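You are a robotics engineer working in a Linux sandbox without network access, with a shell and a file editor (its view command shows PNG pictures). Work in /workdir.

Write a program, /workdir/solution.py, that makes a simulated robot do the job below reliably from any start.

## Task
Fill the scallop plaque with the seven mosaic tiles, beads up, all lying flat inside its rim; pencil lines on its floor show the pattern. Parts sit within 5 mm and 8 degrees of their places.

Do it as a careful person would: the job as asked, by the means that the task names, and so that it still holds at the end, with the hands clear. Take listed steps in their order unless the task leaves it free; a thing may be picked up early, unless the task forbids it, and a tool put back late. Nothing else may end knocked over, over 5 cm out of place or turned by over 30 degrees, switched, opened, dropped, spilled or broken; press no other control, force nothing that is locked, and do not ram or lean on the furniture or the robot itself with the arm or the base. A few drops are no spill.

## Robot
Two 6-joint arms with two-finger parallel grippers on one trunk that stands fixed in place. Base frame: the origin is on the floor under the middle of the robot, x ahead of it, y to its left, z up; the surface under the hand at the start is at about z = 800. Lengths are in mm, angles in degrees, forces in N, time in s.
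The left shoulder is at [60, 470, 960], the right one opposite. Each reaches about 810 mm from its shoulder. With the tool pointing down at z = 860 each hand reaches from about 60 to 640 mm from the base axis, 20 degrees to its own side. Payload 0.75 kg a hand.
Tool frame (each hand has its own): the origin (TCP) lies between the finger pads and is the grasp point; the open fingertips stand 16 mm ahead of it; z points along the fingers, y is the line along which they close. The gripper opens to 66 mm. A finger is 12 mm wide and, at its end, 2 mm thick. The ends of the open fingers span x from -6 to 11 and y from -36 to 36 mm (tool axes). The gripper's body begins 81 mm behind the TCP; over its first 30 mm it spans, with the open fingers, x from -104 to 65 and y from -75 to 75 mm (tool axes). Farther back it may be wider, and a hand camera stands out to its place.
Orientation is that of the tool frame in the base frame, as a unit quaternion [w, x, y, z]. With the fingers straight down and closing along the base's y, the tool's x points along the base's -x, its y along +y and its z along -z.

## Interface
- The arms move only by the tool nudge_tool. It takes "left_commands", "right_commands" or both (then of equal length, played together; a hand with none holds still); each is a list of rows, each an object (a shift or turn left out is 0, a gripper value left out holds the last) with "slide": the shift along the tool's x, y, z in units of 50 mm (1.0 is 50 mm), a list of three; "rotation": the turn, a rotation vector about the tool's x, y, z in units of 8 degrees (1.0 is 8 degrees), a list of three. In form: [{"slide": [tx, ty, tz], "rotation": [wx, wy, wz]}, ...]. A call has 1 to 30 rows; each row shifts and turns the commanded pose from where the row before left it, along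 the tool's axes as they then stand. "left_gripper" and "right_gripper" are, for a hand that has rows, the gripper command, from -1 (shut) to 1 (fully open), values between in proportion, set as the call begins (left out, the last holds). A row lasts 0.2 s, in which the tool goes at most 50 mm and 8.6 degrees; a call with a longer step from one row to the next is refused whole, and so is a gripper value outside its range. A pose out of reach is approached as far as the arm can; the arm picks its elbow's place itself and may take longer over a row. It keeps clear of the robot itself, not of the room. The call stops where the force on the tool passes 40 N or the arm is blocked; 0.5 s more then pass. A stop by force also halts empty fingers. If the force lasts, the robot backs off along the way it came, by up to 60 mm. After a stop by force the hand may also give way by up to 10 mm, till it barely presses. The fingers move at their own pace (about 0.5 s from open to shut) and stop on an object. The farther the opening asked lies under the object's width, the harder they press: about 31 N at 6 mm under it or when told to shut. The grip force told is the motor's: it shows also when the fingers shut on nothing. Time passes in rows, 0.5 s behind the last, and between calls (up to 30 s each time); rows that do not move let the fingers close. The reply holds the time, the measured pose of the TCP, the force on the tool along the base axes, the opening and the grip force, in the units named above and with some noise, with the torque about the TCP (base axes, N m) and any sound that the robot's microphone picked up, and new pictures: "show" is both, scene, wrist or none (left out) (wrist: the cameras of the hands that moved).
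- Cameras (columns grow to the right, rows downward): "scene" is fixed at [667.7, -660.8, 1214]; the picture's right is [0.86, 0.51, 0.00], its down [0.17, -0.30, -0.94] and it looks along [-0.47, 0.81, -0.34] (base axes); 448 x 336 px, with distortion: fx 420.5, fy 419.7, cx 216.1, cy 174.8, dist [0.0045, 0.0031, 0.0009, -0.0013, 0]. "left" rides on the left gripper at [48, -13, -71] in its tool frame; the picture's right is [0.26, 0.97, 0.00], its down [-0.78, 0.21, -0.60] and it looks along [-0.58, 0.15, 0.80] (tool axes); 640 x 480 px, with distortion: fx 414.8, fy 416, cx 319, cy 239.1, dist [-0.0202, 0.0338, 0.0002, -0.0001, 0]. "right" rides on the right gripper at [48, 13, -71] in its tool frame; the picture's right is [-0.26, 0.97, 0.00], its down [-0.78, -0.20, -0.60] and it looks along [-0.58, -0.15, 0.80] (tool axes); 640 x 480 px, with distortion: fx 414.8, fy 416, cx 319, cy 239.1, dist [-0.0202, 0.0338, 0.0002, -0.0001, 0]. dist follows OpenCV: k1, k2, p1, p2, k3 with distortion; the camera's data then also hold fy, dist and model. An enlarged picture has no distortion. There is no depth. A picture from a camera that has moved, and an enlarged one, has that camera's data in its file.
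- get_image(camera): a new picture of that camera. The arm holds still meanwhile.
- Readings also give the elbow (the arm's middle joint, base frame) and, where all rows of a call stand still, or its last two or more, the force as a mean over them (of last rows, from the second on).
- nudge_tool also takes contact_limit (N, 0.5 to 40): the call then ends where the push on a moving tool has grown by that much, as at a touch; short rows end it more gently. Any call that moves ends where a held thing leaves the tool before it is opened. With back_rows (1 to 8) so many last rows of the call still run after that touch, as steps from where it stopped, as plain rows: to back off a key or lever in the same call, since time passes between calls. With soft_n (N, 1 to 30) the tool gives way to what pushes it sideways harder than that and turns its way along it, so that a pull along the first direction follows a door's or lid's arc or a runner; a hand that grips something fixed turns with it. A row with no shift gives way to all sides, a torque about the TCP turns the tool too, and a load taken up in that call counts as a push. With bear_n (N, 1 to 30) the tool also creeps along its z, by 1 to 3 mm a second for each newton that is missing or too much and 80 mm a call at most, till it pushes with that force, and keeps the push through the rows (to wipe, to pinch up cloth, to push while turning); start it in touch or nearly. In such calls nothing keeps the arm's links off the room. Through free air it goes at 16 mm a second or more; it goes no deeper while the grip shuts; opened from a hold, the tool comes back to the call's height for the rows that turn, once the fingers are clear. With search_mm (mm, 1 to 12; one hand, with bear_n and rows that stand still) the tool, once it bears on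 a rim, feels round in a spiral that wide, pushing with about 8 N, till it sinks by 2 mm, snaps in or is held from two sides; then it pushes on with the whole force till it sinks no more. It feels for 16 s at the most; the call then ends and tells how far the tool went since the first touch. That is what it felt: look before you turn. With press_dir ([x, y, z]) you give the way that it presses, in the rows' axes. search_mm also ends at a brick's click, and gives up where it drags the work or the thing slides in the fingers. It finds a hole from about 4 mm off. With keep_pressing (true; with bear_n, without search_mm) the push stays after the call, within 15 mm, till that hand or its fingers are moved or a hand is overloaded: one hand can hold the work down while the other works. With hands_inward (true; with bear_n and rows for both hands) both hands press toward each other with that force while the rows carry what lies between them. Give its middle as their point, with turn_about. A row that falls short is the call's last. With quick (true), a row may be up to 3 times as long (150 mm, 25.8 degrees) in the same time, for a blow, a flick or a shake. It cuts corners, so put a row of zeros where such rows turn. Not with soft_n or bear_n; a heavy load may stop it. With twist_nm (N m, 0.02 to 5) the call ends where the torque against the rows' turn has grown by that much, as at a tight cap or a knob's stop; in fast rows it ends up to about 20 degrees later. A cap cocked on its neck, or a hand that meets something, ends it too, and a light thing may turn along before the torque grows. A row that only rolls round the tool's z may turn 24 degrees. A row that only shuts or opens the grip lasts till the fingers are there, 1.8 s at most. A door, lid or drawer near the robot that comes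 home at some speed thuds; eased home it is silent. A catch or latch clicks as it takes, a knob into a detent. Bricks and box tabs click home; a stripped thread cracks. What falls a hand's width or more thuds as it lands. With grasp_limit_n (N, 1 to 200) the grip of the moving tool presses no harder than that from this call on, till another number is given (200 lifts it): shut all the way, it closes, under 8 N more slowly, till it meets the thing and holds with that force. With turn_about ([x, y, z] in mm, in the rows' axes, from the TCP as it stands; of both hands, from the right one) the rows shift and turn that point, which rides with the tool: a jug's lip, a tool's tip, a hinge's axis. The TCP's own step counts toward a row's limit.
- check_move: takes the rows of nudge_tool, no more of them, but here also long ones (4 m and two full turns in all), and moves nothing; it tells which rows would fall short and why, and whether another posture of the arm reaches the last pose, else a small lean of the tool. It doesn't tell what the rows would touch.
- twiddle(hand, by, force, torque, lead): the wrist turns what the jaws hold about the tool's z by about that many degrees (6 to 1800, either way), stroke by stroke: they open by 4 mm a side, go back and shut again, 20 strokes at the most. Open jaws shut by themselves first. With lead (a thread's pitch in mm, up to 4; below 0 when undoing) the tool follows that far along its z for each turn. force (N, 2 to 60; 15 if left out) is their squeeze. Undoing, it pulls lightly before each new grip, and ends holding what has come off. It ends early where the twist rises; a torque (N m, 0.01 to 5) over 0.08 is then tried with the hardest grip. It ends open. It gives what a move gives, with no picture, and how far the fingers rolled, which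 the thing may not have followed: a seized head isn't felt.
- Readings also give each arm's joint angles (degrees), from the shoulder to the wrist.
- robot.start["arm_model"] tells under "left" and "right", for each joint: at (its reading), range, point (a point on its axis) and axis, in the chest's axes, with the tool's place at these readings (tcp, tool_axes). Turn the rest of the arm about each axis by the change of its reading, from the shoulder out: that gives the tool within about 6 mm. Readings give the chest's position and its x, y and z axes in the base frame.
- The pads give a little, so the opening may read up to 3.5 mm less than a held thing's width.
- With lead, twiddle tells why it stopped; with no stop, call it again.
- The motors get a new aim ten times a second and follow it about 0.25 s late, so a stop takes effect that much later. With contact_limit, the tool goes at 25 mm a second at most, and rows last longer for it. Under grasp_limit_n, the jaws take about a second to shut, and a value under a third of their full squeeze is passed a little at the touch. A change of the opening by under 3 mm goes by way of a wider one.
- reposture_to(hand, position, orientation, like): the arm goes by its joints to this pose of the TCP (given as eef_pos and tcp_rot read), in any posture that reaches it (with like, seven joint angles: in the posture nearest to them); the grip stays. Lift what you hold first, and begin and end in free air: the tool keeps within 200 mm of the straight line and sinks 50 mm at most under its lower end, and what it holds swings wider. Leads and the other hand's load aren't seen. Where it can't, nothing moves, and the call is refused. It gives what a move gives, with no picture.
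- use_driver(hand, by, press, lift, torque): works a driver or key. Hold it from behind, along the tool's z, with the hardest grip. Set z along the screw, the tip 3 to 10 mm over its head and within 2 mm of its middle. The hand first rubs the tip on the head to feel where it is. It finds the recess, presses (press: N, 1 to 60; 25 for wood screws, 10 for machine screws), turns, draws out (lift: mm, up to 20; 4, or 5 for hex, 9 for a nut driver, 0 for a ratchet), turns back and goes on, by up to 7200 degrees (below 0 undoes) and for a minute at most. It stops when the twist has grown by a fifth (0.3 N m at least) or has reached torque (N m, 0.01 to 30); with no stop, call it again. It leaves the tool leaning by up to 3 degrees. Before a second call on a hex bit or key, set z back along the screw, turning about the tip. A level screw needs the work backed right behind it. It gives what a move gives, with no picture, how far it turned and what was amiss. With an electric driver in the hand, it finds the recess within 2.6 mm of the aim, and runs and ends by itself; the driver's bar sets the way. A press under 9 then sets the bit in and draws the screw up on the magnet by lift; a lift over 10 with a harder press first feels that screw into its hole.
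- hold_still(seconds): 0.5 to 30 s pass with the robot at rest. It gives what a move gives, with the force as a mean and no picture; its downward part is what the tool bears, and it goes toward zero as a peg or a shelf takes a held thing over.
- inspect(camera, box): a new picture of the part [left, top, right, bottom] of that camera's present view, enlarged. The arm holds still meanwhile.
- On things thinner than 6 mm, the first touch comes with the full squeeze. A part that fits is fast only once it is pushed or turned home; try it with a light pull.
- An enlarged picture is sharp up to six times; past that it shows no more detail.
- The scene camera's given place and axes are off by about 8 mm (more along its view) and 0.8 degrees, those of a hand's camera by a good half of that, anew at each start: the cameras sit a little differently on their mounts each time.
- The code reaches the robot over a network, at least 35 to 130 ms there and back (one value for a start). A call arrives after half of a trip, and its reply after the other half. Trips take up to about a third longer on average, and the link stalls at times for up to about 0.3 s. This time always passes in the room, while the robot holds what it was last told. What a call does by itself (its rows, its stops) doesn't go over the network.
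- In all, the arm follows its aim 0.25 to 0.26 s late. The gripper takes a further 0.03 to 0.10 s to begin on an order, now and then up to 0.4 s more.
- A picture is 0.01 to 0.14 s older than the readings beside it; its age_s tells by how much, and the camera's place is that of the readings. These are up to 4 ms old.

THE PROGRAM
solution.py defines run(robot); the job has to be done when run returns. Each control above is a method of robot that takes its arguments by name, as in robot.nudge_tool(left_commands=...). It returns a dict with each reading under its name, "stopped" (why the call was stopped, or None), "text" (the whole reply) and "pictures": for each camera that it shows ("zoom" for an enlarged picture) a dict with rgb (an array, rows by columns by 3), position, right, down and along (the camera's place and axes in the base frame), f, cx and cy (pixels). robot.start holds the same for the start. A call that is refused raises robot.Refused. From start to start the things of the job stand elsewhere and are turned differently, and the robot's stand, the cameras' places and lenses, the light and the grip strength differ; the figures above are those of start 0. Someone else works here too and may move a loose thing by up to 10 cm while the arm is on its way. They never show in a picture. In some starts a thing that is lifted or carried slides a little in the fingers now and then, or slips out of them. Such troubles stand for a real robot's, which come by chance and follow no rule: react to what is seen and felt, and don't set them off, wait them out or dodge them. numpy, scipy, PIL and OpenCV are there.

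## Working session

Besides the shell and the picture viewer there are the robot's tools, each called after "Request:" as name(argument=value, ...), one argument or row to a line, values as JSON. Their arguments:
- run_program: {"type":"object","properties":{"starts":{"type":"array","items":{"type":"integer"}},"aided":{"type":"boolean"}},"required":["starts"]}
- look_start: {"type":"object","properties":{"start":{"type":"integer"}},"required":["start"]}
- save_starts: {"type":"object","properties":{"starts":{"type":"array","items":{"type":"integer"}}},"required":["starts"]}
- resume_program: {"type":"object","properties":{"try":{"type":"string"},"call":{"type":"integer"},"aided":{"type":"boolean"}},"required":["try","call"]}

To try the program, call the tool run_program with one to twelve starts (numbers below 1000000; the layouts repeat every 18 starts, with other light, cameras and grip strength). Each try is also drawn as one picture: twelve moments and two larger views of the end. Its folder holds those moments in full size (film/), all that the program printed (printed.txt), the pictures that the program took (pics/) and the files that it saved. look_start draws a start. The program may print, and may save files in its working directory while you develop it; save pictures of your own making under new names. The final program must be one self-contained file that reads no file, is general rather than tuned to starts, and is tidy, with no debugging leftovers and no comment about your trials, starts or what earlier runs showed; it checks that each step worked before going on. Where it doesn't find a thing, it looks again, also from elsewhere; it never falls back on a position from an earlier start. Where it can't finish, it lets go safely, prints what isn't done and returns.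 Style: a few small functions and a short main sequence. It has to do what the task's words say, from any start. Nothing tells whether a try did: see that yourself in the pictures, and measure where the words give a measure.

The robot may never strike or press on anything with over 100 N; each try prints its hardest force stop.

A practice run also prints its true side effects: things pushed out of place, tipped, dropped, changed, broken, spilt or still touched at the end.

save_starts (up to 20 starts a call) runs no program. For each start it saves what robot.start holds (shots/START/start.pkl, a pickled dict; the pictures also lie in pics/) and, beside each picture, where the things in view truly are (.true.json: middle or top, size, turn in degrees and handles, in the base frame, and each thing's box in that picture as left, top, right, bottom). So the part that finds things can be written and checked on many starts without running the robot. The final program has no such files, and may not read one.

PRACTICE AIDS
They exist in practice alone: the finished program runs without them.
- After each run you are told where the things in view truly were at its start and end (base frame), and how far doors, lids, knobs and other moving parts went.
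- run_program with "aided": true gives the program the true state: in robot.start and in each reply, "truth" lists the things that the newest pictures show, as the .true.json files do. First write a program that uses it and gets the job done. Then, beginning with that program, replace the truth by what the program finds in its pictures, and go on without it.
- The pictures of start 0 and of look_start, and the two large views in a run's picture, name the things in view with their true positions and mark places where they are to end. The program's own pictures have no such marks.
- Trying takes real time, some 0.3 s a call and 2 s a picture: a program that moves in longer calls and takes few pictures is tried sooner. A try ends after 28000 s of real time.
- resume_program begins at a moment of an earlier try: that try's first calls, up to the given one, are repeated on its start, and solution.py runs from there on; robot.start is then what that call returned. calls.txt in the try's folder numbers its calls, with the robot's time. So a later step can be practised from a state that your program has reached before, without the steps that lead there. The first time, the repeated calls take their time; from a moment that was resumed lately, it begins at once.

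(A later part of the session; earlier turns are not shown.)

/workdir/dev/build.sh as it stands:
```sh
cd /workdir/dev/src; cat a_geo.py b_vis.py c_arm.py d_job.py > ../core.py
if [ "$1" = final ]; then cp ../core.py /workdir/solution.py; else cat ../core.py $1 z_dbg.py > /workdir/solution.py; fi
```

```bash
cd /workdir; for s in 1 4 5 8; do echo "== $s"; grep -E "DROP|ROUTE|locate (yellow|teal|blue|purple|orange|green|pink)|SETBACK" runs/016_start$s/trace.txt | grep -v "not sit" | sed 's/np.float64//g' | cut -c1-130 | awk -v t=$(case $s in 1|4) echo orange;; 5) echo pink;; 8) echo green;; esac) '/DROP/ || $0~t'; done
```

```text
== 1
[0 0]  locate orange [511.7 434.2 812.1  -5.    0.3 -55.7] [((0.73), 138)]
[37 58] DROP before 12.5
[151 202] DROP before 12.5
[221 279] DROP on the way [501.7 286.4 892.9]
[296 371] DROP before 23
[350 432] ROUTE orange [511.7 434.2 812.1  -5.    0.3 -55.7] 129 cost 2.0 left 30 0 None
[352 437]  locate orange [522.7 444.2 801.2  -3.9   0.2 -54.2] [((0.84), 138)]
[366 452] DROP on the way [522.8 277.6 893.2]
[370 458] SETBACK the orange tile is not where it was
[441 596] DROP before 12.5
[556 785] DROP before 12.5
== 4
[0 0]  locate orange [465.3 344.6 788.1   1.    4.3  90.7] [((0.77), 128)]
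[31 52] DROP before 40
[139 193] DROP on the way [289.   47.7 892.9]
[211 275] DROP on the way [363.9  95.7 892.9]
[318 418] DROP before 40
[371 481] ROUTE orange [465.3 344.6 788.1   1.    4.3  90.7] 165 cost 2.9 left 0 0 None
[373 486]  locate orange [481.  343.9 798.3  -1.8   2.8  93.2] [((0.82), 138)]
[387 504] DROP on the way [408.7 113.5 896.1]
[391 510] SETBACK the orange tile is not where it was
[404 534]  locate orange [470.3 140.1 814.3  29.   37.9 157.8] [((0.63), 126)]
[404 534] ROUTE orange [470.3 140.1 814.3  29.   37.9 157.8] 190 cost 4.2 left 105 0 None
[406 538] SETBACK the orange tile is not where it was
[410 546]  locate orange [467.6 141.  815.9  30.6  18.3 153.2] [((0.65), 135)]
[410 546] ROUTE orange [467.6 141.  815.9  30.6  18.3 153.2] 190 cost 7.6 left 180 -9 [ 490.  260.  800.   -0.   -0. -150.]
[412 552] SETBACK the orange tile is not where it was
[418 560]  locate orange [471.8 134.9 796.1  22.5  27.9 161.6] [((0.64), 138)]
[418 560] ROUTE orange [471.8 134.9 796.1  22.5  27.9 161.6] 189 cost 5.0 left 60 0 None
[420 564] SETBACK the orange tile is not where it was
[445 599] DROP before 12.5
[563 770] DROP before 12.5
[576 788]  locate orange [465.5 145.5 810.8  28.4  16.  149.3] [((0.66), 137)]
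[619 838] ROUTE orange [465.5 145.5 810.8  28.4  16.  149.3] 251 cost 9.6 left 210 -9 [490. 160. 800.   0.   0. 180.]
[621 844] SETBACK the orange tile is not where it was
== 5
[0 0]  locate pink [474.8 263.3 794.7  -0.5  -7.5 161.7] [((0.84), 143)]
[33 50] DROP before 23
[148 195] DROP before 23
[218 271] DROP on the way [381.6  88.7 893.3]
[325 405] DROP on the way [412.9 106.5 896.1]
[394 485] DROP before 40
[469 575] DROP before 23
[523 635] ROUTE pink [474.8 263.3 794.7  -0.5  -7.5 161.7] 231 cost 3.7 left 90 0 None
[525 642]  locate pink [470.4 246.9 797.8  -0.6  -6.6 159.9] [((0.8), 143)]
[539 658] DROP on the way [417.6 155.6 887.9]
[543 663] SETBACK the pink tile is not where it was
== 8
[0 0]  locate green [278.5 236.7 791.4  -1.3  -0.9 -17. ] [((0.82), 97)]
[36 60] DROP before 40
[143 195] DROP before 40
[212 272] DROP on the way [374.6  90.2 901.2]
[314 410] DROP on the way [278.7 -13.4 893.6]
[391 499] DROP before 23
[445 561] ROUTE green [278.5 236.7 791.4  -1.3  -0.9 -17. ] 155 cost 2.7 left 45 0 None
[447 566]  locate green [278.8 240.9 801.9  -1.8  -0.6 -16.2] [((0.8), 143)]
[461 581] DROP on the way [338.4 164.5 904.4]
[465 586] SETBACK the green tile is not where it was
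[470 594]  locate green [304.2 171.9 817.7   3.8   3.1  43.9] [((0.64), 143)]
[470 594] ROUTE green [304.2 171.9 817.7   3.8   3.1  43.9] 148 cost 3.8 left 345 0 None
[472 597] SETBACK the green tile is not where it was
[476 602]  locate green [303.1 175.3 804.4   7.   -9.1  33.3] [((0.62), 143)]
[476 602] ROUTE green [303.1 175.3 804.4   7.   -9.1  33.3] 147 cost 4.4 left 135 0 None
[479 612] SETBACK the green tile is not where it was
[511 676]  locate green [ 303.3  177.   781.4    3.8    6.8 -122.1] [((0.59), 105)]
[511 676] ROUTE green [ 303.3  177.   781.4    3.8    6.8 -122.1] 152 cost 3.8 left 90 0 None
[513 678] SETBACK the green tile is not where it was
[529 698] DROP on the way [353.5 206.6 906.1]
[546 725]  locate green [294.  184.1 825.    6.8   3.8  54. ] [((0.6), 107)]
[589 776] ROUTE green [294.  184.1 825.    6.8   3.8  54. ] 190 cost 5.4 left 300 0 None
[591 781] SETBACK the green tile is not where it was
[593 783]  locate green [291.8 165.9 806.1  34.4  10.5  40.5] [((0.64), 143)]
[593 783] ROUTE green [291.8 165.9 806.1  34.4  10.5  40.5] 194 cost 7.6 left 180 0 None
[595 790] SETBACK the green tile is not where it was
[597 793]  locate green [285.5 177.1 807.3  37.3  11.   40.9] [((0.63), 143)]
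[597 793] ROUTE green [285.5 177.1 807.3  37.3  11.   40.9] 191 cost 7.6 left 0 0 None
[599 801] SETBACK the green tile is not where it was
[601 804]  locate green [296.2 168.  805.4  31.5   7.9  41. ] [((0.61), 143)]
[601 804] ROUTE green [296.2 168.  805.4  31.5   7.9  41. ] 194 cost 7.5 left 240 0 [450. 180. 800.   0.   0.   0.]
[603 811] SETBACK the green tile is not where it was
[605 814]  locate green [284.8 169.5 803.7  32.6  10.2  40.5] [((0.59), 143)]
[605 814] ROUTE green [284.8 169.5 803.7  32.6  10.2  40.5] 194 cost 8.7 left 45 0 None
[607 821]  locate green [293.  174.9 816.6  35.   13.4  39.4] [((0.59), 143)]
[607 821] SETBACK the green tile needs another grasp
[607 821] ROUTE green [293.  174.9 816.6  35.   13.4  39.4] 194 cost 8.8 left 300 0 None
[609 827]  locate green [289.8 174.7 814.   37.   13.1  39.3] [((0.59), 143)]
[609 827] SETBACK the green tile needs another grasp
```

```bash
cd /workdir; python3 - <<'E'
import cv2,numpy as np,glob
ims=[cv2.resize(cv2.imread(sorted(glob.glob(f'/workdir/runs/016_start{n}/film/*'))[-1]),(672,504),interpolation=cv2.INTER_CUBIC) for n in (1,4,5,8)]
cv2.imwrite('/workdir/dev/v.png',np.vstack([np.hstack(ims[:2]),np.hstack(ims[2:])]))
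E
```

```text
(no output)
```

View /workdir/dev/v.png

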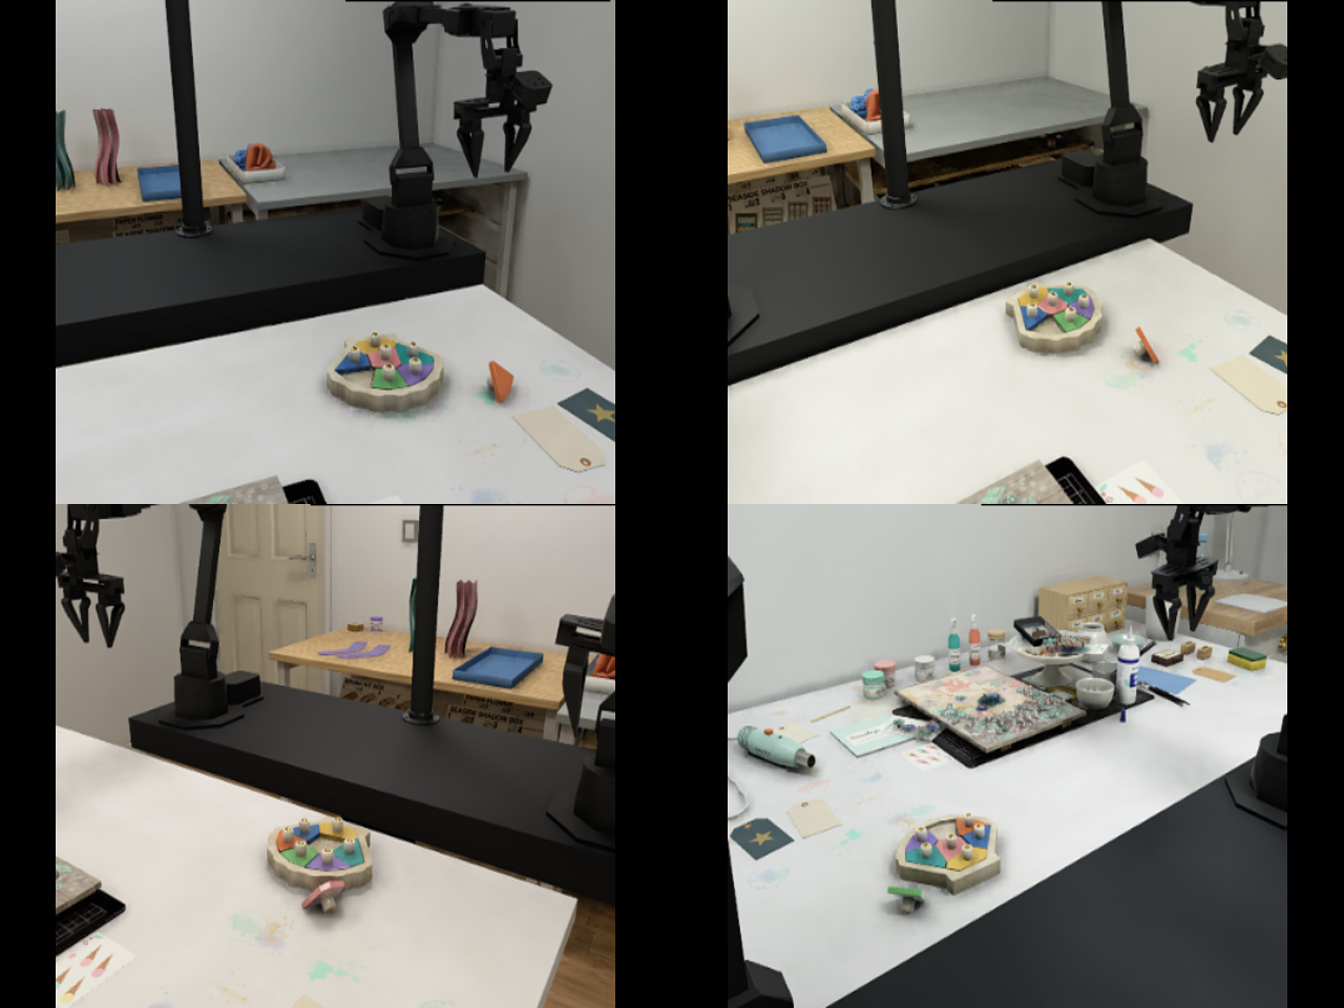

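```bash
cd /workdir/dev; sh build.sh; cmp ../solution.py good_0825.py && echo same; rm -rf ../runs/0{02,03,04,05,06,07,08,09,10,11,12}_*/pics
```

```text
same
```

Request:
run_program(
  starts=[12,13,15,16,17,20,32,37,40,41,44,47],
)

```text
start 12: the program ran to its end; ended at 564 s after 463 calls; force stops 0; side effects: none; picture: runs/017_start12/film.png
truly, at the start (base frame, mm): scallop plaque middle [431.0, 74.0, 811.0], turned -7.0 degrees; yellow mosaic tile middle [460.0, -145.0, 812.0], turned 176.0 degrees; teal mosaic tile middle [543.0, -275.0, 812.0], turned 175.0 degrees; pink mosaic tile middle [427.0, 356.0, 812.0], turned 67.0 degrees; blue mosaic tile middle [576.0, 214.0, 812.0], turned -105.0 degrees; purple mosaic tile middle [346.0, -132.0, 812.0], turned -66.0 degrees; green mosaic tile middle [439.0, 245.0, 812.0], turned 25.0 degrees; orange mosaic tile middle [544.0, 295.0, 812.0], turned 15.0 degrees; cream chipboard tag middle [705.0, 200.0, 801.0], turned -94.0 degrees; dark tag with a powdered star middle [705.0, 295.0, 801.0], turned -81.0 degrees
truly, at the end (base frame, mm): scallop plaque middle [431.0, 74.0, 811.0], turned -7.0 degrees; yellow mosaic tile middle [425.0, 29.0, 828.0], turned -8.0 degrees; teal mosaic tile middle [378.0, 70.0, 828.0], turned -8.0 degrees; pink mosaic tile middle [428.0, 66.0, 828.0], turned -7.0 degrees; blue mosaic tile middle [479.0, 47.0, 828.0], turned -7.0 degrees; purple mosaic tile middle [395.0, 118.0, 828.0], turned -7.0 degrees; green mosaic tile middle [449.0, 110.0, 828.0], turned -8.0 degrees; orange mosaic tile middle [485.0, 96.0, 828.0], turned -7.0 degrees; glue cap middle [610.0, -550.0, 813.0], turned -90.0 degrees; bottle of craft glue middle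 [676.0, -636.0, 887.0], turned -70.0 degrees; pearl middle [708.0, -546.0, 829.0], turned 18.0 degrees; pearl middle [706.0, -572.0, 827.0], turned 71.0 degrees; pearl middle [716.0, -530.0, 827.0], turned 66.0 degrees; white bowl of pearls middle [710.0, -554.0, 828.0], turned -90.0 degrees; silver filigree bead middle [711.0, -558.0, 825.0], turned 99.0 degrees
All seven tiles are laid.
calls 463 robot s 564.4 real s 996 cpu 87

start 13: the program ran to its end; ended at 644 s after 487 calls; force stops 0; side effects: none; picture: runs/017_start13/film.png
truly, at the start (base frame, mm): scallop plaque middle [395.0, 26.0, 811.0], turned -78.0 degrees; yellow mosaic tile middle [241.0, -15.0, 812.0], turned 102.0 degrees; teal mosaic tile middle [391.0, -260.0, 812.0], turned 174.0 degrees; pink mosaic tile middle [326.0, 378.0, 812.0], turned -146.0 degrees; blue mosaic tile middle [390.0, 278.0, 812.0], turned 156.0 degrees; purple mosaic tile middle [398.0, -146.0, 812.0], turned -25.0 degrees; green mosaic tile middle [291.0, 229.0, 812.0], turned -163.0 degrees; orange mosaic tile middle [497.0, 216.0, 812.0], turned 4.0 degrees; cream chipboard tag middle [605.0, 250.0, 801.0], turned -94.0 degrees; dark tag with a powdered star middle [605.0, 345.0, 801.0], turned -81.0 degrees; printed sheet of ice creams middle [662.0, -33.0, 801.0], its own corners [[613.0, 9.0, 800.0], [611.0, -71.0, 800.0], [711.0, -74.0, 800.0], [713.0, 6.0, 800.0]], 100% lying open; pale pink flower middle [698.0, -215.0, 827.0], turned -90.0 degrees
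truly, at the end (base frame, mm): scallop plaque middle [395.0, 26.0, 811.0], turned -78.0 degrees; yellow mosaic tile middle [352.0, 17.0, 828.0], turned -76.0 degrees; teal mosaic tile middle [373.0, 75.0, 828.0], turned -78.0 degrees; pink mosaic tile middle [388.0, 27.0, 828.0], turned -78.0 degrees; blue mosaic tile middle [386.0, -28.0, 828.0], turned -78.0 degrees; purple mosaic tile middle [424.0, 75.0, 828.0], turned -77.0 degrees; green mosaic tile middle [436.0, 22.0, 828.0], turned -77.0 degrees; orange mosaic tile middle [436.0, -16.0, 828.0], turned -78.0 degrees; glue cap middle [510.0, -500.0, 813.0], turned -90.0 degrees; bottle of craft glue middle [576.0, -586.0, 887.0], turned -70.0 degrees; silver filigree bead middle [592.0, -488.0, 828.0], turned 137.0 degrees; pearl middle [594.0, -511.0, 825.0], turned -19.0 degrees; pearl middle [594.0, -524.0, 827.0], turned 66.0 degrees; pearl middle [597.0, -500.0, 824.0], turned -10.0 degrees; pearl middle [608.0, -496.0, 829.0], turned 18.0 degrees; pearl middle [607.0, -486.0, 823.0], turned 36.0 degrees
the teal tile is not where it was
the teal tile does not sit in the fingers
the teal tile is not where it was
there is no free table under the teal tile
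All seven tiles are laid.
calls 487 robot s 643.7 real s 1085 cpu 94

start 15: the program ran to its end; ended at 499 s after 389 calls; force stops 0; side effects: none; picture: runs/017_start15/film.png
truly, at the start (base frame, mm): scallop plaque middle [434.0, 171.0, 811.0], turned -20.0 degrees; yellow mosaic tile middle [510.0, -82.0, 812.0], turned -56.0 degrees; teal mosaic tile middle [370.0, -144.0, 812.0], turned 149.0 degrees; pink mosaic tile middle [369.0, 447.0, 812.0], turned 60.0 degrees; blue mosaic tile middle [459.0, 448.0, 812.0], turned -161.0 degrees; purple mosaic tile middle [431.0, 24.0, 812.0], turned -179.0 degrees; green mosaic tile middle [393.0, 360.0, 812.0], turned -93.0 degrees; orange mosaic tile middle [506.0, 365.0, 812.0], turned -91.0 degrees; dark tag with a powdered star middle [705.0, 395.0, 801.0], turned -81.0 degrees; cream chipboard tag middle [705.0, 300.0, 801.0], turned -94.0 degrees
truly, at the end (base frame, mm): scallop plaque middle [435.0, 170.0, 811.0], turned -20.0 degrees; yellow mosaic tile middle [420.0, 128.0, 828.0], turned -20.0 degrees; teal mosaic tile middle [382.0, 178.0, 828.0], turned -19.0 degrees; pink mosaic tile middle [428.0, 165.0, 828.0], turned -20.0 degrees; blue mosaic tile middle [476.0, 134.0, 828.0], turned -20.0 degrees; purple mosaic tile middle [408.0, 221.0, 828.0], turned -19.0 degrees; green mosaic tile middle [461.0, 202.0, 828.0], turned -20.0 degrees; orange mosaic tile middle [493.0, 180.0, 828.0], turned -20.0 degrees; glue cap middle [610.0, -450.0, 813.0], turned -90.0 degrees; bottle of craft glue middle [676.0, -536.0, 887.0], turned -70.0 degrees; pearl middle [697.0, -450.0, 824.0], turned -10.0 degrees; pearl middle [706.0, -472.0, 827.0], turned 71.0 degrees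; pearl middle [708.0, -446.0, 829.0], turned 18.0 degrees; pearl middle [707.0, -436.0, 823.0], turned 36.0 degrees; white bowl of pearls middle [710.0, -454.0, 828.0], turned -90.0 degrees; silver filigree bead middle [711.0, -458.0, 825.0], turned 99.0 degrees
All seven tiles are laid.
calls 388 robot s 498.6 real s 892 cpu 78

start 16: the program ran to its end; ended at 441 s after 358 calls; force stops 0; side effects: none; picture: runs/017_start16/film.png
truly, at the start (base frame, mm): scallop plaque middle [309.0, 118.0, 811.0], turned -85.0 degrees; yellow mosaic tile middle [428.0, -43.0, 812.0], turned -30.0 degrees; teal mosaic tile middle [257.0, -192.0, 812.0], turned -93.0 degrees; pink mosaic tile middle [272.0, 376.0, 812.0], turned -56.0 degrees; blue mosaic tile middle [483.0, 295.0, 812.0], turned 24.0 degrees; purple mosaic tile middle [325.0, -63.0, 812.0], turned -164.0 degrees; green mosaic tile middle [289.0, 286.0, 812.0], turned -44.0 degrees; orange mosaic tile middle [383.0, 353.0, 812.0], turned -80.0 degrees; dark tag with a powdered star middle [605.0, 345.0, 801.0], turned -81.0 degrees; printed sheet of ice creams middle [662.0, -33.0, 801.0], its own corners [[613.0, 9.0, 800.0], [611.0, -71.0, 800.0], [711.0, -74.0, 800.0], [713.0, 6.0, 800.0]], 100% lying open; cream chipboard tag middle [605.0, 250.0, 801.0], turned -94.0 degrees; pale pink flower middle [698.0, -215.0, 827.0], turned -90.0 degrees; periwinkle daisy middle [743.0, -100.0, 818.0], turned -61.0 degrees; mint daisy middle [746.0, -72.0, 813.0], turned -61.0 degrees
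truly, at the end (base frame, mm): scallop plaque middle [309.0, 118.0, 811.0], turned -85.0 degrees; yellow mosaic tile middle [264.0, 114.0, 828.0], turned -86.0 degrees; teal mosaic tile middle [293.0, 168.0, 828.0], turned -85.0 degrees; pink mosaic tile middle [302.0, 119.0, 828.0], turned -86.0 degrees; blue mosaic tile middle [292.0, 65.0, 828.0], turned -85.0 degrees; purple mosaic tile middle [345.0, 162.0, 828.0], turned -85.0 degrees; green mosaic tile middle [349.0, 106.0, 828.0], turned -85.0 degrees; orange mosaic tile middle [342.0, 69.0, 828.0], turned -85.0 degrees; glue cap middle [510.0, -500.0, 813.0], turned -90.0 degrees; bottle of craft glue middle [576.0, -586.0, 887.0], turned -70.0 degrees; silver filigree bead middle [592.0, -488.0, 828.0], turned 137.0 degrees; pearl middle [594.0, -511.0, 825.0], turned -19.0 degrees; pearl middle [594.0, -524.0, 827.0], turned 66.0 degrees; pearl middle [597.0, -500.0, 824.0], turned -10.0 degrees; pearl middle [608.0, -496.0, 829.0], turned 18.0 degrees; pearl middle [607.0, -486.0, 823.0], turned 36.0 degrees
All seven tiles are laid.
calls 358 robot s 441.1 real s 824 cpu 78

start 17: the program ran to its end; ended at 480 s after 391 calls; force stops 0; side effects: none; picture: runs/017_start17/film.png
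truly, at the start (base frame, mm): scallop plaque middle [399.0, 188.0, 811.0], turned -89.0 degrees; yellow mosaic tile middle [418.0, -9.0, 812.0], turned -65.0 degrees; teal mosaic tile middle [473.0, -175.0, 812.0], turned 50.0 degrees; pink mosaic tile middle [285.0, 398.0, 812.0], turned -147.0 degrees; blue mosaic tile middle [475.0, 366.0, 812.0], turned 93.0 degrees; purple mosaic tile middle [303.0, -35.0, 812.0], turned -117.0 degrees; green mosaic tile middle [544.0, 173.0, 812.0], turned 84.0 degrees; orange mosaic tile middle [409.0, 439.0, 812.0], turned -179.0 degrees
truly, at the end (base frame, mm): scallop plaque middle [399.0, 188.0, 811.0], turned -89.0 degrees; yellow mosaic tile middle [356.0, 187.0, 828.0], turned -89.0 degrees; teal mosaic tile middle [387.0, 240.0, 828.0], turned -89.0 degrees; pink mosaic tile middle [393.0, 190.0, 828.0], turned -89.0 degrees; blue mosaic tile middle [380.0, 136.0, 828.0], turned -89.0 degrees; purple mosaic tile middle [438.0, 230.0, 828.0], turned -88.0 degrees; green mosaic tile middle [439.0, 175.0, 828.0], turned -89.0 degrees; orange mosaic tile middle [430.0, 137.0, 828.0], turned -89.0 degrees; glue cap middle [560.0, -450.0, 813.0], turned -90.0 degrees; bottle of craft glue middle [626.0, -536.0, 887.0], turned -70.0 degrees; silver filigree bead middle [642.0, -438.0, 828.0], turned 137.0 degrees; pearl middle [647.0, -450.0, 824.0], turned -10.0 degrees; pearl middle [656.0, -472.0, 827.0], turned 71.0 degrees; pearl middle [658.0, -446.0, 829.0], turned 18.0 degrees; pearl middle [657.0, -436.0, 823.0], turned 36.0 degrees; white bowl of pearls middle [660.0, -454.0, 828.0], turned -90.0 degrees
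All seven tiles are laid.
calls 391 robot s 480.4 real s 878 cpu 79

start 20: the program ran to its end; ended at 439 s after 351 calls; force stops 0; side effects: none; picture: runs/017_start20/film.png
truly, at the start (base frame, mm): scallop plaque middle [302.0, 131.0, 811.0], turned -85.0 degrees; yellow mosaic tile middle [425.0, -114.0, 812.0], turned 172.0 degrees; teal mosaic tile middle [285.0, -145.0, 812.0], turned 116.0 degrees; pink mosaic tile middle [315.0, 357.0, 812.0], turned -175.0 degrees; blue mosaic tile middle [437.0, 304.0, 812.0], turned -32.0 degrees; purple mosaic tile middle [263.0, -30.0, 812.0], turned -145.0 degrees; green mosaic tile middle [479.0, 395.0, 812.0], turned 60.0 degrees; orange mosaic tile middle [473.0, 182.0, 812.0], turned -119.0 degrees; dark tag with a powdered star middle [605.0, 345.0, 801.0], turned -81.0 degrees; cream chipboard tag middle [605.0, 250.0, 801.0], turned -94.0 degrees; printed sheet of ice creams middle [662.0, -33.0, 801.0], its own corners [[613.0, 9.0, 800.0], [611.0, -71.0, 800.0], [711.0, -74.0, 800.0], [713.0, 6.0, 800.0]], 100% lying open
truly, at the end (base frame, mm): scallop plaque middle [302.0, 131.0, 811.0], turned -85.0 degrees; yellow mosaic tile middle [258.0, 128.0, 828.0], turned -85.0 degrees; teal mosaic tile middle [287.0, 181.0, 828.0], turned -85.0 degrees; pink mosaic tile middle [295.0, 133.0, 828.0], turned -85.0 degrees; blue mosaic tile middle [287.0, 79.0, 828.0], turned -85.0 degrees; purple mosaic tile middle [337.0, 176.0, 828.0], turned -85.0 degrees; green mosaic tile middle [342.0, 123.0, 828.0], turned -85.0 degrees; orange mosaic tile middle [336.0, 83.0, 828.0], turned -85.0 degrees; glue cap middle [510.0, -500.0, 813.0], turned -90.0 degrees; bottle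 of craft glue middle [576.0, -586.0, 887.0], turned -70.0 degrees; silver filigree bead middle [592.0, -488.0, 828.0], turned 137.0 degrees; pearl middle [594.0, -511.0, 825.0], turned -19.0 degrees; pearl middle [594.0, -524.0, 827.0], turned 66.0 degrees; pearl middle [597.0, -500.0, 824.0], turned -10.0 degrees; pearl middle [608.0, -496.0, 829.0], turned 18.0 degrees; pearl middle [606.0, -522.0, 827.0], turned 71.0 degrees
All seven tiles are laid.
calls 350 robot s 439.2 real s 804 cpu 75

start 32: the program ran to its end; ended at 462 s after 377 calls; force stops 0; side effects: none; picture: runs/017_start32/film.png
truly, at the start (base frame, mm): scallop plaque middle [346.0, 118.0, 811.0], turned -91.0 degrees; yellow mosaic tile middle [305.0, -115.0, 812.0], turned 168.0 degrees; teal mosaic tile middle [437.0, -88.0, 812.0], turned 63.0 degrees; pink mosaic tile middle [245.0, 287.0, 812.0], turned -38.0 degrees; blue mosaic tile middle [496.0, 170.0, 812.0], turned 64.0 degrees; purple mosaic tile middle [249.0, -35.0, 812.0], turned 73.0 degrees; green mosaic tile middle [379.0, 417.0, 812.0], turned -75.0 degrees; orange mosaic tile middle [379.0, 300.0, 812.0], turned -98.0 degrees; printed sheet of ice creams middle [662.0, 17.0, 801.0], its own corners [[613.0, 59.0, 800.0], [611.0, -21.0, 800.0], [711.0, -24.0, 800.0], [713.0, 56.0, 800.0]], 100% lying open; pale pink flower middle [698.0, -165.0, 827.0], turned -90.0 degrees; cream chipboard tag middle [605.0, 300.0, 801.0], turned -94.0 degrees; dark tag with a powdered star middle [605.0, 395.0, 801.0], turned -81.0 degrees; periwinkle daisy middle [743.0, -50.0, 818.0], turned -61.0 degrees; mint daisy middle [746.0, -22.0, 813.0], turned -61.0 degrees
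truly, at the end (base frame, mm): scallop plaque middle [346.0, 118.0, 811.0], turned -91.0 degrees; yellow mosaic tile middle [302.0, 119.0, 828.0], turned -91.0 degrees; teal mosaic tile middle [337.0, 171.0, 828.0], turned -91.0 degrees; pink mosaic tile middle [341.0, 122.0, 828.0], turned -91.0 degrees; blue mosaic tile middle [325.0, 67.0, 828.0], turned -91.0 degrees; purple mosaic tile middle [387.0, 159.0, 828.0], turned -91.0 degrees; green mosaic tile middle [385.0, 104.0, 828.0], turned -91.0 degrees; orange mosaic tile middle [375.0, 67.0, 828.0], turned -91.0 degrees; glue cap middle [510.0, -450.0, 813.0], turned -90.0 degrees; bottle of craft glue middle [576.0, -536.0, 887.0], turned -70.0 degrees; silver filigree bead middle [592.0, -438.0, 828.0], turned 137.0 degrees; pearl middle [594.0, -474.0, 827.0], turned 66.0 degrees; pearl middle [594.0, -461.0, 825.0], turned -19.0 degrees; pearl middle [597.0, -450.0, 824.0], turned -10.0 degrees; pearl middle [606.0, -472.0, 827.0], turned 71.0 degrees; pearl middle [600.0, -425.0, 822.0], turned 36.0 degrees
the left arm was stopped: stopped in row 12 (left hand): the held thing left the tool; the commanded pose is now the measured one
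the teal tile is not where it was
All seven tiles are laid.
calls 376 robot s 462.2 real s 862 cpu 76

start 37: the program ran to its end; ended at 485 s after 378 calls; force stops 0; side effects: none; picture: runs/017_start37/film.png
truly, at the start (base frame, mm): scallop plaque middle [459.0, 196.0, 811.0], turned -99.0 degrees; yellow mosaic tile middle [467.0, -23.0, 812.0], turned -56.0 degrees; teal mosaic tile middle [349.0, -114.0, 812.0], turned 90.0 degrees; pink mosaic tile middle [366.0, 369.0, 812.0], turned 76.0 degrees; blue mosaic tile middle [521.0, 362.0, 812.0], turned -10.0 degrees; purple mosaic tile middle [345.0, 5.0, 812.0], turned 106.0 degrees; green mosaic tile middle [314.0, 218.0, 812.0], turned 152.0 degrees; orange mosaic tile middle [531.0, 454.0, 812.0], turned -57.0 degrees; cream chipboard tag middle [655.0, 350.0, 801.0], turned -94.0 degrees; dark tag with a powdered star middle [655.0, 445.0, 801.0], turned -81.0 degrees
truly, at the end (base frame, mm): scallop plaque middle [459.0, 196.0, 811.0], turned -99.0 degrees; yellow mosaic tile middle [415.0, 202.0, 828.0], turned -99.0 degrees; teal mosaic tile middle [456.0, 249.0, 828.0], turned -99.0 degrees; pink mosaic tile middle [454.0, 199.0, 828.0], turned -99.0 degrees; blue mosaic tile middle [431.0, 148.0, 828.0], turned -99.0 degrees; purple mosaic tile middle [504.0, 230.0, 828.0], turned -99.0 degrees; green mosaic tile middle [495.0, 176.0, 828.0], turned -99.0 degrees; orange mosaic tile middle [481.0, 142.0, 828.0], turned -99.0 degrees; glue cap middle [560.0, -400.0, 813.0], turned -90.0 degrees; bottle of craft glue middle [626.0, -486.0, 887.0], turned -70.0 degrees; wide flat brush middle [603.0, -598.0, 804.0], turned -9.0 degrees; round brush middle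 [596.0, -617.0, 803.0], turned -6.0 degrees; silver filigree bead middle [642.0, -388.0, 828.0], turned 137.0 degrees; pearl middle [647.0, -400.0, 824.0], turned -10.0 degrees; black brush in the water pot middle [668.0, -529.0, 863.0], turned 53.0 degrees; fine liner brush middle [612.0, -612.0, 803.0], turned -8.0 degrees
truly, parts that move: switch of the heat tool slides from 0 (shut) to 10 (open) mm: 0 at the start, 0 to 0 on the way, 0 at the end
the teal tile does not sit in the fingers
the teal tile is not where it was
All seven tiles are laid.
calls 378 robot s 484.8 real s 870 cpu 75

start 40: the program ran to its end; ended at 519 s after 400 calls; force stops 0; side effects: none; picture: runs/017_start40/film.png
truly, at the start (base frame, mm): scallop plaque middle [322.0, 81.0, 811.0], turned -75.0 degrees; yellow mosaic tile middle [266.0, -170.0, 812.0], turned -61.0 degrees; teal mosaic tile middle [389.0, -270.0, 812.0], turned -50.0 degrees; pink mosaic tile middle [255.0, 290.0, 812.0], turned 70.0 degrees; blue mosaic tile middle [411.0, 268.0, 812.0], turned -160.0 degrees; purple mosaic tile middle [362.0, -118.0, 812.0], turned 133.0 degrees; green mosaic tile middle [501.0, 114.0, 812.0], turned 41.0 degrees; orange mosaic tile middle [478.0, 350.0, 812.0], turned 90.0 degrees; cream chipboard tag middle [605.0, 250.0, 801.0], turned -94.0 degrees; dark tag with a powdered star middle [605.0, 345.0, 801.0], turned -81.0 degrees; printed sheet of ice creams middle [662.0, -33.0, 801.0], its own corners [[613.0, 9.0, 800.0], [611.0, -71.0, 800.0], [711.0, -74.0, 800.0], [713.0, 6.0, 800.0]], 100% lying open; pale pink flower middle [698.0, -215.0, 827.0], turned -90.0 degrees; periwinkle daisy middle [743.0, -100.0, 818.0], turned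 -61.0 degrees; mint daisy middle [746.0, -72.0, 813.0], turned -61.0 degrees
truly, at the end (base frame, mm): scallop plaque middle [322.0, 81.0, 811.0], turned -75.0 degrees; yellow mosaic tile middle [279.0, 70.0, 828.0], turned -75.0 degrees; teal mosaic tile middle [297.0, 129.0, 828.0], turned -75.0 degrees; pink mosaic tile middle [314.0, 82.0, 828.0], turned -75.0 degrees; blue mosaic tile middle [316.0, 26.0, 828.0], turned -75.0 degrees; purple mosaic tile middle [349.0, 131.0, 828.0], turned -74.0 degrees; green mosaic tile middle [363.0, 79.0, 828.0], turned -75.0 degrees; orange mosaic tile middle [364.0, 40.0, 828.0], turned -75.0 degrees; glue cap middle [510.0, -500.0, 813.0], turned -90.0 degrees; bottle of craft glue middle [576.0, -586.0, 887.0], turned -70.0 degrees; silver filigree bead middle [592.0, -488.0, 828.0], turned 137.0 degrees; pearl middle [594.0, -511.0, 825.0], turned -19.0 degrees; pearl middle [594.0, -524.0, 827.0], turned 66.0 degrees; pearl middle [597.0, -500.0, 824.0], turned -10.0 degrees; pearl middle [608.0, -496.0, 829.0], turned 18.0 degrees; pearl middle [606.0, -522.0, 827.0], turned 71.0 degrees
the teal tile is not where it was
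All seven tiles are laid.
calls 400 robot s 518.7 real s 899 cpu 85

start 41: the program ran to its end; ended at 593 s after 457 calls; force stops 0; side effects: none; picture: runs/017_start41/film.png
truly, at the start (base frame, mm): scallop plaque middle [362.0, 88.0, 811.0], turned -91.0 degrees; yellow mosaic tile middle [414.0, -119.0, 812.0], turned -82.0 degrees; teal mosaic tile middle [462.0, -237.0, 812.0], turned 23.0 degrees; pink mosaic tile middle [465.0, 238.0, 812.0], turned 162.0 degrees; blue mosaic tile middle [359.0, 307.0, 812.0], turned -47.0 degrees; purple mosaic tile middle [340.0, -178.0, 812.0], turned 89.0 degrees; green mosaic tile middle [578.0, 97.0, 812.0], turned -146.0 degrees; orange mosaic tile middle [299.0, 393.0, 812.0], turned -94.0 degrees; cream chipboard tag middle [655.0, 250.0, 801.0], turned -94.0 degrees; printed sheet of ice creams middle [712.0, -33.0, 801.0], its own corners [[663.0, 9.0, 800.0], [661.0, -71.0, 800.0], [761.0, -74.0, 800.0], [763.0, 6.0, 800.0]], 100% lying open; dark tag with a powdered star middle [655.0, 345.0, 801.0], turned -81.0 degrees
truly, at the end (base frame, mm): scallop plaque middle [362.0, 88.0, 811.0], turned -91.0 degrees; yellow mosaic tile middle [318.0, 89.0, 828.0], turned -90.0 degrees; teal mosaic tile middle [351.0, 140.0, 828.0], turned -91.0 degrees; pink mosaic tile middle [356.0, 90.0, 828.0], turned -91.0 degrees; blue mosaic tile middle [340.0, 38.0, 828.0], turned -91.0 degrees; purple mosaic tile middle [400.0, 130.0, 828.0], turned -91.0 degrees; green mosaic tile middle [400.0, 73.0, 828.0], turned -91.0 degrees; orange mosaic tile middle [391.0, 37.0, 828.0], turned -91.0 degrees; glue cap middle [560.0, -500.0, 813.0], turned -90.0 degrees; bottle of craft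 glue middle [626.0, -586.0, 887.0], turned -70.0 degrees; silver filigree bead middle [642.0, -488.0, 828.0], turned 137.0 degrees; pearl middle [647.0, -500.0, 824.0], turned -10.0 degrees; pearl middle [658.0, -496.0, 829.0], turned 18.0 degrees; pearl middle [656.0, -522.0, 827.0], turned 71.0 degrees; pearl middle [657.0, -486.0, 823.0], turned 36.0 degrees; white bowl of pearls middle [660.0, -504.0, 828.0], turned -90.0 degrees
the plaque is not where it was
the blue tile is not where it was
All seven tiles are laid.
calls 457 robot s 593.4 real s 1014 cpu 91

start 44: the program ran to its end; ended at 542 s after 404 calls; force stops 0; side effects: none; picture: runs/017_start44/film.png
truly, at the start (base frame, mm): scallop plaque middle [348.0, 66.0, 811.0], turned -93.0 degrees; yellow mosaic tile middle [239.0, -91.0, 812.0], turned -18.0 degrees; teal mosaic tile middle [399.0, -250.0, 812.0], turned 90.0 degrees; pink mosaic tile middle [295.0, 350.0, 812.0], turned 81.0 degrees; blue mosaic tile middle [391.0, 279.0, 812.0], turned 159.0 degrees; purple mosaic tile middle [264.0, -215.0, 812.0], turned -150.0 degrees; green mosaic tile middle [282.0, 243.0, 812.0], turned -14.0 degrees; orange mosaic tile middle [501.0, 154.0, 812.0], turned -85.0 degrees; cream chipboard tag middle [605.0, 200.0, 801.0], turned -94.0 degrees; dark tag with a powdered star middle [605.0, 295.0, 801.0], turned -81.0 degrees
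truly, at the end (base frame, mm): scallop plaque middle [348.0, 66.0, 811.0], turned -93.0 degrees; yellow mosaic tile middle [304.0, 68.0, 828.0], turned -93.0 degrees; teal mosaic tile middle [340.0, 119.0, 828.0], turned -93.0 degrees; pink mosaic tile middle [342.0, 69.0, 828.0], turned -93.0 degrees; blue mosaic tile middle [325.0, 16.0, 828.0], turned -93.0 degrees; purple mosaic tile middle [390.0, 105.0, 828.0], turned -93.0 degrees; green mosaic tile middle [386.0, 50.0, 828.0], turned -93.0 degrees; orange mosaic tile middle [375.0, 13.0, 828.0], turned -93.0 degrees; glue cap middle [510.0, -550.0, 813.0], turned -90.0 degrees; bottle of craft glue middle [576.0, -636.0, 887.0], turned -70.0 degrees; silver filigree bead middle [592.0, -538.0, 828.0], turned 137.0 degrees; pearl middle [594.0, -561.0, 825.0], turned -19.0 degrees; pearl middle [597.0, -550.0, 824.0], turned -10.0 degrees; pearl middle [594.0, -574.0, 827.0], turned 66.0 degrees; pearl middle [608.0, -546.0, 829.0], turned 18.0 degrees; pearl middle [607.0, -536.0, 823.0], turned 36.0 degrees
the teal tile is not where it was
All seven tiles are laid.
calls 404 robot s 541.4 real s 928 cpu 83

start 47: the program ran to its end; ended at 541 s after 436 calls; force stops 0; side effects: none; picture: runs/017_start47/film.png
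truly, at the start (base frame, mm): scallop plaque middle [536.0, 203.0, 811.0], turned -169.0 degrees; yellow mosaic tile middle [568.0, 58.0, 812.0], turned -4.0 degrees; teal mosaic tile middle [547.0, -193.0, 812.0], turned -120.0 degrees; pink mosaic tile middle [465.0, 478.0, 812.0], turned 140.0 degrees; blue mosaic tile middle [535.0, 362.0, 812.0], turned -169.0 degrees; purple mosaic tile middle [435.0, -54.0, 812.0], turned -115.0 degrees; green mosaic tile middle [428.0, 353.0, 812.0], turned 59.0 degrees; orange mosaic tile middle [633.0, 382.0, 812.0], turned 159.0 degrees
truly, at the end (base frame, mm): scallop plaque middle [536.0, 203.0, 811.0], turned -169.0 degrees; yellow mosaic tile middle [527.0, 247.0, 828.0], turned -169.0 degrees; teal mosaic tile middle [585.0, 224.0, 828.0], turned -169.0 degrees; pink mosaic tile middle [537.0, 209.0, 828.0], turned -170.0 degrees; blue mosaic tile middle [482.0, 213.0, 828.0], turned -169.0 degrees; purple mosaic tile middle [583.0, 173.0, 828.0], turned -168.0 degrees; green mosaic tile middle [528.0, 162.0, 828.0], turned -169.0 degrees; orange mosaic tile middle [492.0, 164.0, 828.0], turned -169.0 degrees; glue cap middle [660.0, -450.0, 813.0], turned -90.0 degrees; bottle of craft glue middle [726.0, -536.0, 887.0], turned -70.0 degrees
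truly, parts that move: switch of the heat tool slides from 0 (shut) to 10 (open) mm: 0 at the start, 0 to 0 on the way, 0 at the end
the orange tile needs another grasp
the orange tile needs another grasp
All seven tiles are laid.
calls 436 robot s 540.9 real s 962 cpu 86
```

```bash
cd /workdir; for s in 13 32 37 41 47; do echo "== $s"; grep -B3 -A1 -E "SETBACK|TEXT" runs/017_start$s/trace.txt | sed 's/np.float64//g; s/bias \[[^]]*\]//' | cut -c1-170; done
```

```text
== 13
[64 102]       step r [ 362.7 -292.6  917.2] err [0.3 0.5 0.8] [-0.  -0.1 -0.4]  66.0
[65 102]  locate teal [ 388.9 -266.1  800.4    1.5   -0.3  170.6] [((0.83), 151)]
[66 104]       step r [ 391.8 -264.5  860.9] err [ 0.3 -0.3  0.3] [ 0.4 -0.1  0. ]  66.0
[67 104] SETBACK the teal tile is not where it was
[68 106]       step r [ 392.7 -264.8  887. ] err [-0.4  0.3 -1. ] [-0.2  0.1 -0. ]  66.0
--
[79 122]       step r [ 465.6 -205.8  831. ] err [0.  0.1 1.4] [ 0. -0.  0.]  34.1
[81 124]       step r [ 465.4 -205.7  827.1] err [ 0.3 -0.   1.1] [-0.1 -0.1  0.1]  34.1
[84 128]       step r [ 465.7 -205.7  889.3] err [-0.6 -0.6 -1.9] [-0.   0.2  0. ]  0.0
[85 128] SETBACK the teal tile does not sit in the fingers
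[86 130] SETBACK the teal tile is not where it was
[87 132]       step r [ 366.2  -30.2 1011.1] err [-0.6 -1.2 -0.8] [ 0.1 -0.1  0.2]  66.0
--
[114 171]       step r [212.3  21.6 848.1] err [2.1 0.8 4.7] [ 0.6 -0.2 -0.3]  16.5
[115 173]       step r [212.3  21.6 845.1] err [2.2 1.4 5.2] [ 0.9 -0.4 -0.2]  16.5
[115 173] TOUCH True
[115 173] SETBACK there is no free table under the teal tile
[116 175]       step r [214.5  23.  887. ] err [ 0.1 -1.7 -4.4] [-0.4  0.  -0.1]  16.5
== 32
[110 160]       step l [367.8 -46.1 890.4] err [-0.4  0.3 -1.5] [ 0.1 -0.1 -0.2]  16.5
[111 160]  hold teal bead [ 3.2 11.3] axis -8.8 yaw -119.7 0.78
[111 160] ENTRY teal [ 3.   3.9 -0.8] clear 1.65
[112 163] TEXT stopped in row 12 (left hand): the held thing left the tool; the commanded pose is now the measured one []
[113 164] SETBACK the left arm was stopped: stopped in row 12 (left hand): the held thing left the tool; the commanded pose is now the measured one
[114 166] SETBACK the teal tile is not where it was
[115 168]       step l [ 347.9  116.3 1031.5] err [ 0.4 -0.9 -0.6] [-0.1 -0.2 -0.1]  66.0
== 37
[70 98]       step r [ 346.  -117.   832.9] err [ 1.1 -1.   0.8] [ 0.1 -0.  -0.2]  33.9
[72 100]       step r [ 346.8 -117.1  829. ] err [-0.7 -1.1  0.1] [-0.4  0.  -0.1]  33.9
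[75 104]       step r [ 346.  -117.4  890.6] err [ 0.2 -0.9 -1.8] [-0.3 -0.2 -0.2]  0.0
[76 104] SETBACK the teal tile does not sit in the fingers
[77 106] SETBACK the teal tile is not where it was
[78 109]       step r [ 330. -470. 1040.] err [ 1.  -2.4  0.9] [ 0.  -0.1 -0.1]  66.1
== 41
[27 39]  hold yellow bead [ 3.2 10.8] axis -17.2 yaw -164.3 0.65
[27 39] ENTRY yellow [ 0.   3.1 -0. ] clear 2.71
[28 42]       step r [335.2 106.8 884.8] err [-4.4 -0.9  0.2] [-0.3  0.1 -0.1]  16.6
[29 42] SETBACK the plaque is not where it was
[30 45]       step r [ 343.   -28.  1027.7] err [2.4 4.8 0.4] [ 0.2  0.2 -0.1]  16.6
--
[196 270]       step l [367.7 349.5 926.3] err [-0.6 -1.1 -0.9] [0.1 0.  0.4]  65.7
[197 270]  locate blue [364.6 326.6 796.3   5.    1.1 -50.7] [((0.88), 140)]
[198 272]       step l [365.3 321.7 856.5] err [-0.3 -1.  -0.8] [-0.1 -0.  -0.1]  65.7
[199 272] SETBACK the blue tile is not where it was
[200 274]       step l [364.6 320.7 887. ] err [-1.4 -0.9 -0.3] [-0.  -0.2  0. ]  65.7
== 47
[296 377] ROUTE orange [626.1 375.  766.    6.2   0.2 155.3] 147 cost 4.9 left 165 -9 None
[297 381]       step l [606.9 396.7 884.4] err [-1.6  1.3  0.6] [-0.1  0.4  0.1]  66.0
[298 381]  locate orange [640.2 380.1 786.   -3.9   4.2  40. ] [((0.63), 130)]
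[298 381] SETBACK the orange tile needs another grasp
[298 381] ROUTE orange [640.2 380.1 786.   -3.9   4.2  40. ] 147 cost 8.2 left 315 -9 [390.  60. 800.   0.   0. -60.]
[299 386]       step l [608.8 393.4 903. ] err [-0.  -0.7  0.2] [ 0.2  0.  -0.2]  66.0
[300 386]  locate orange [630.9 387.3 796.7   6.1   1.1 155.3] [((0.73), 155)]
[300 386] SETBACK the orange tile needs another grasp
[300 386] ROUTE orange [630.9 387.3 796.7   6.1   1.1 155.3] 147 cost 5.3 left 45 17 None
```

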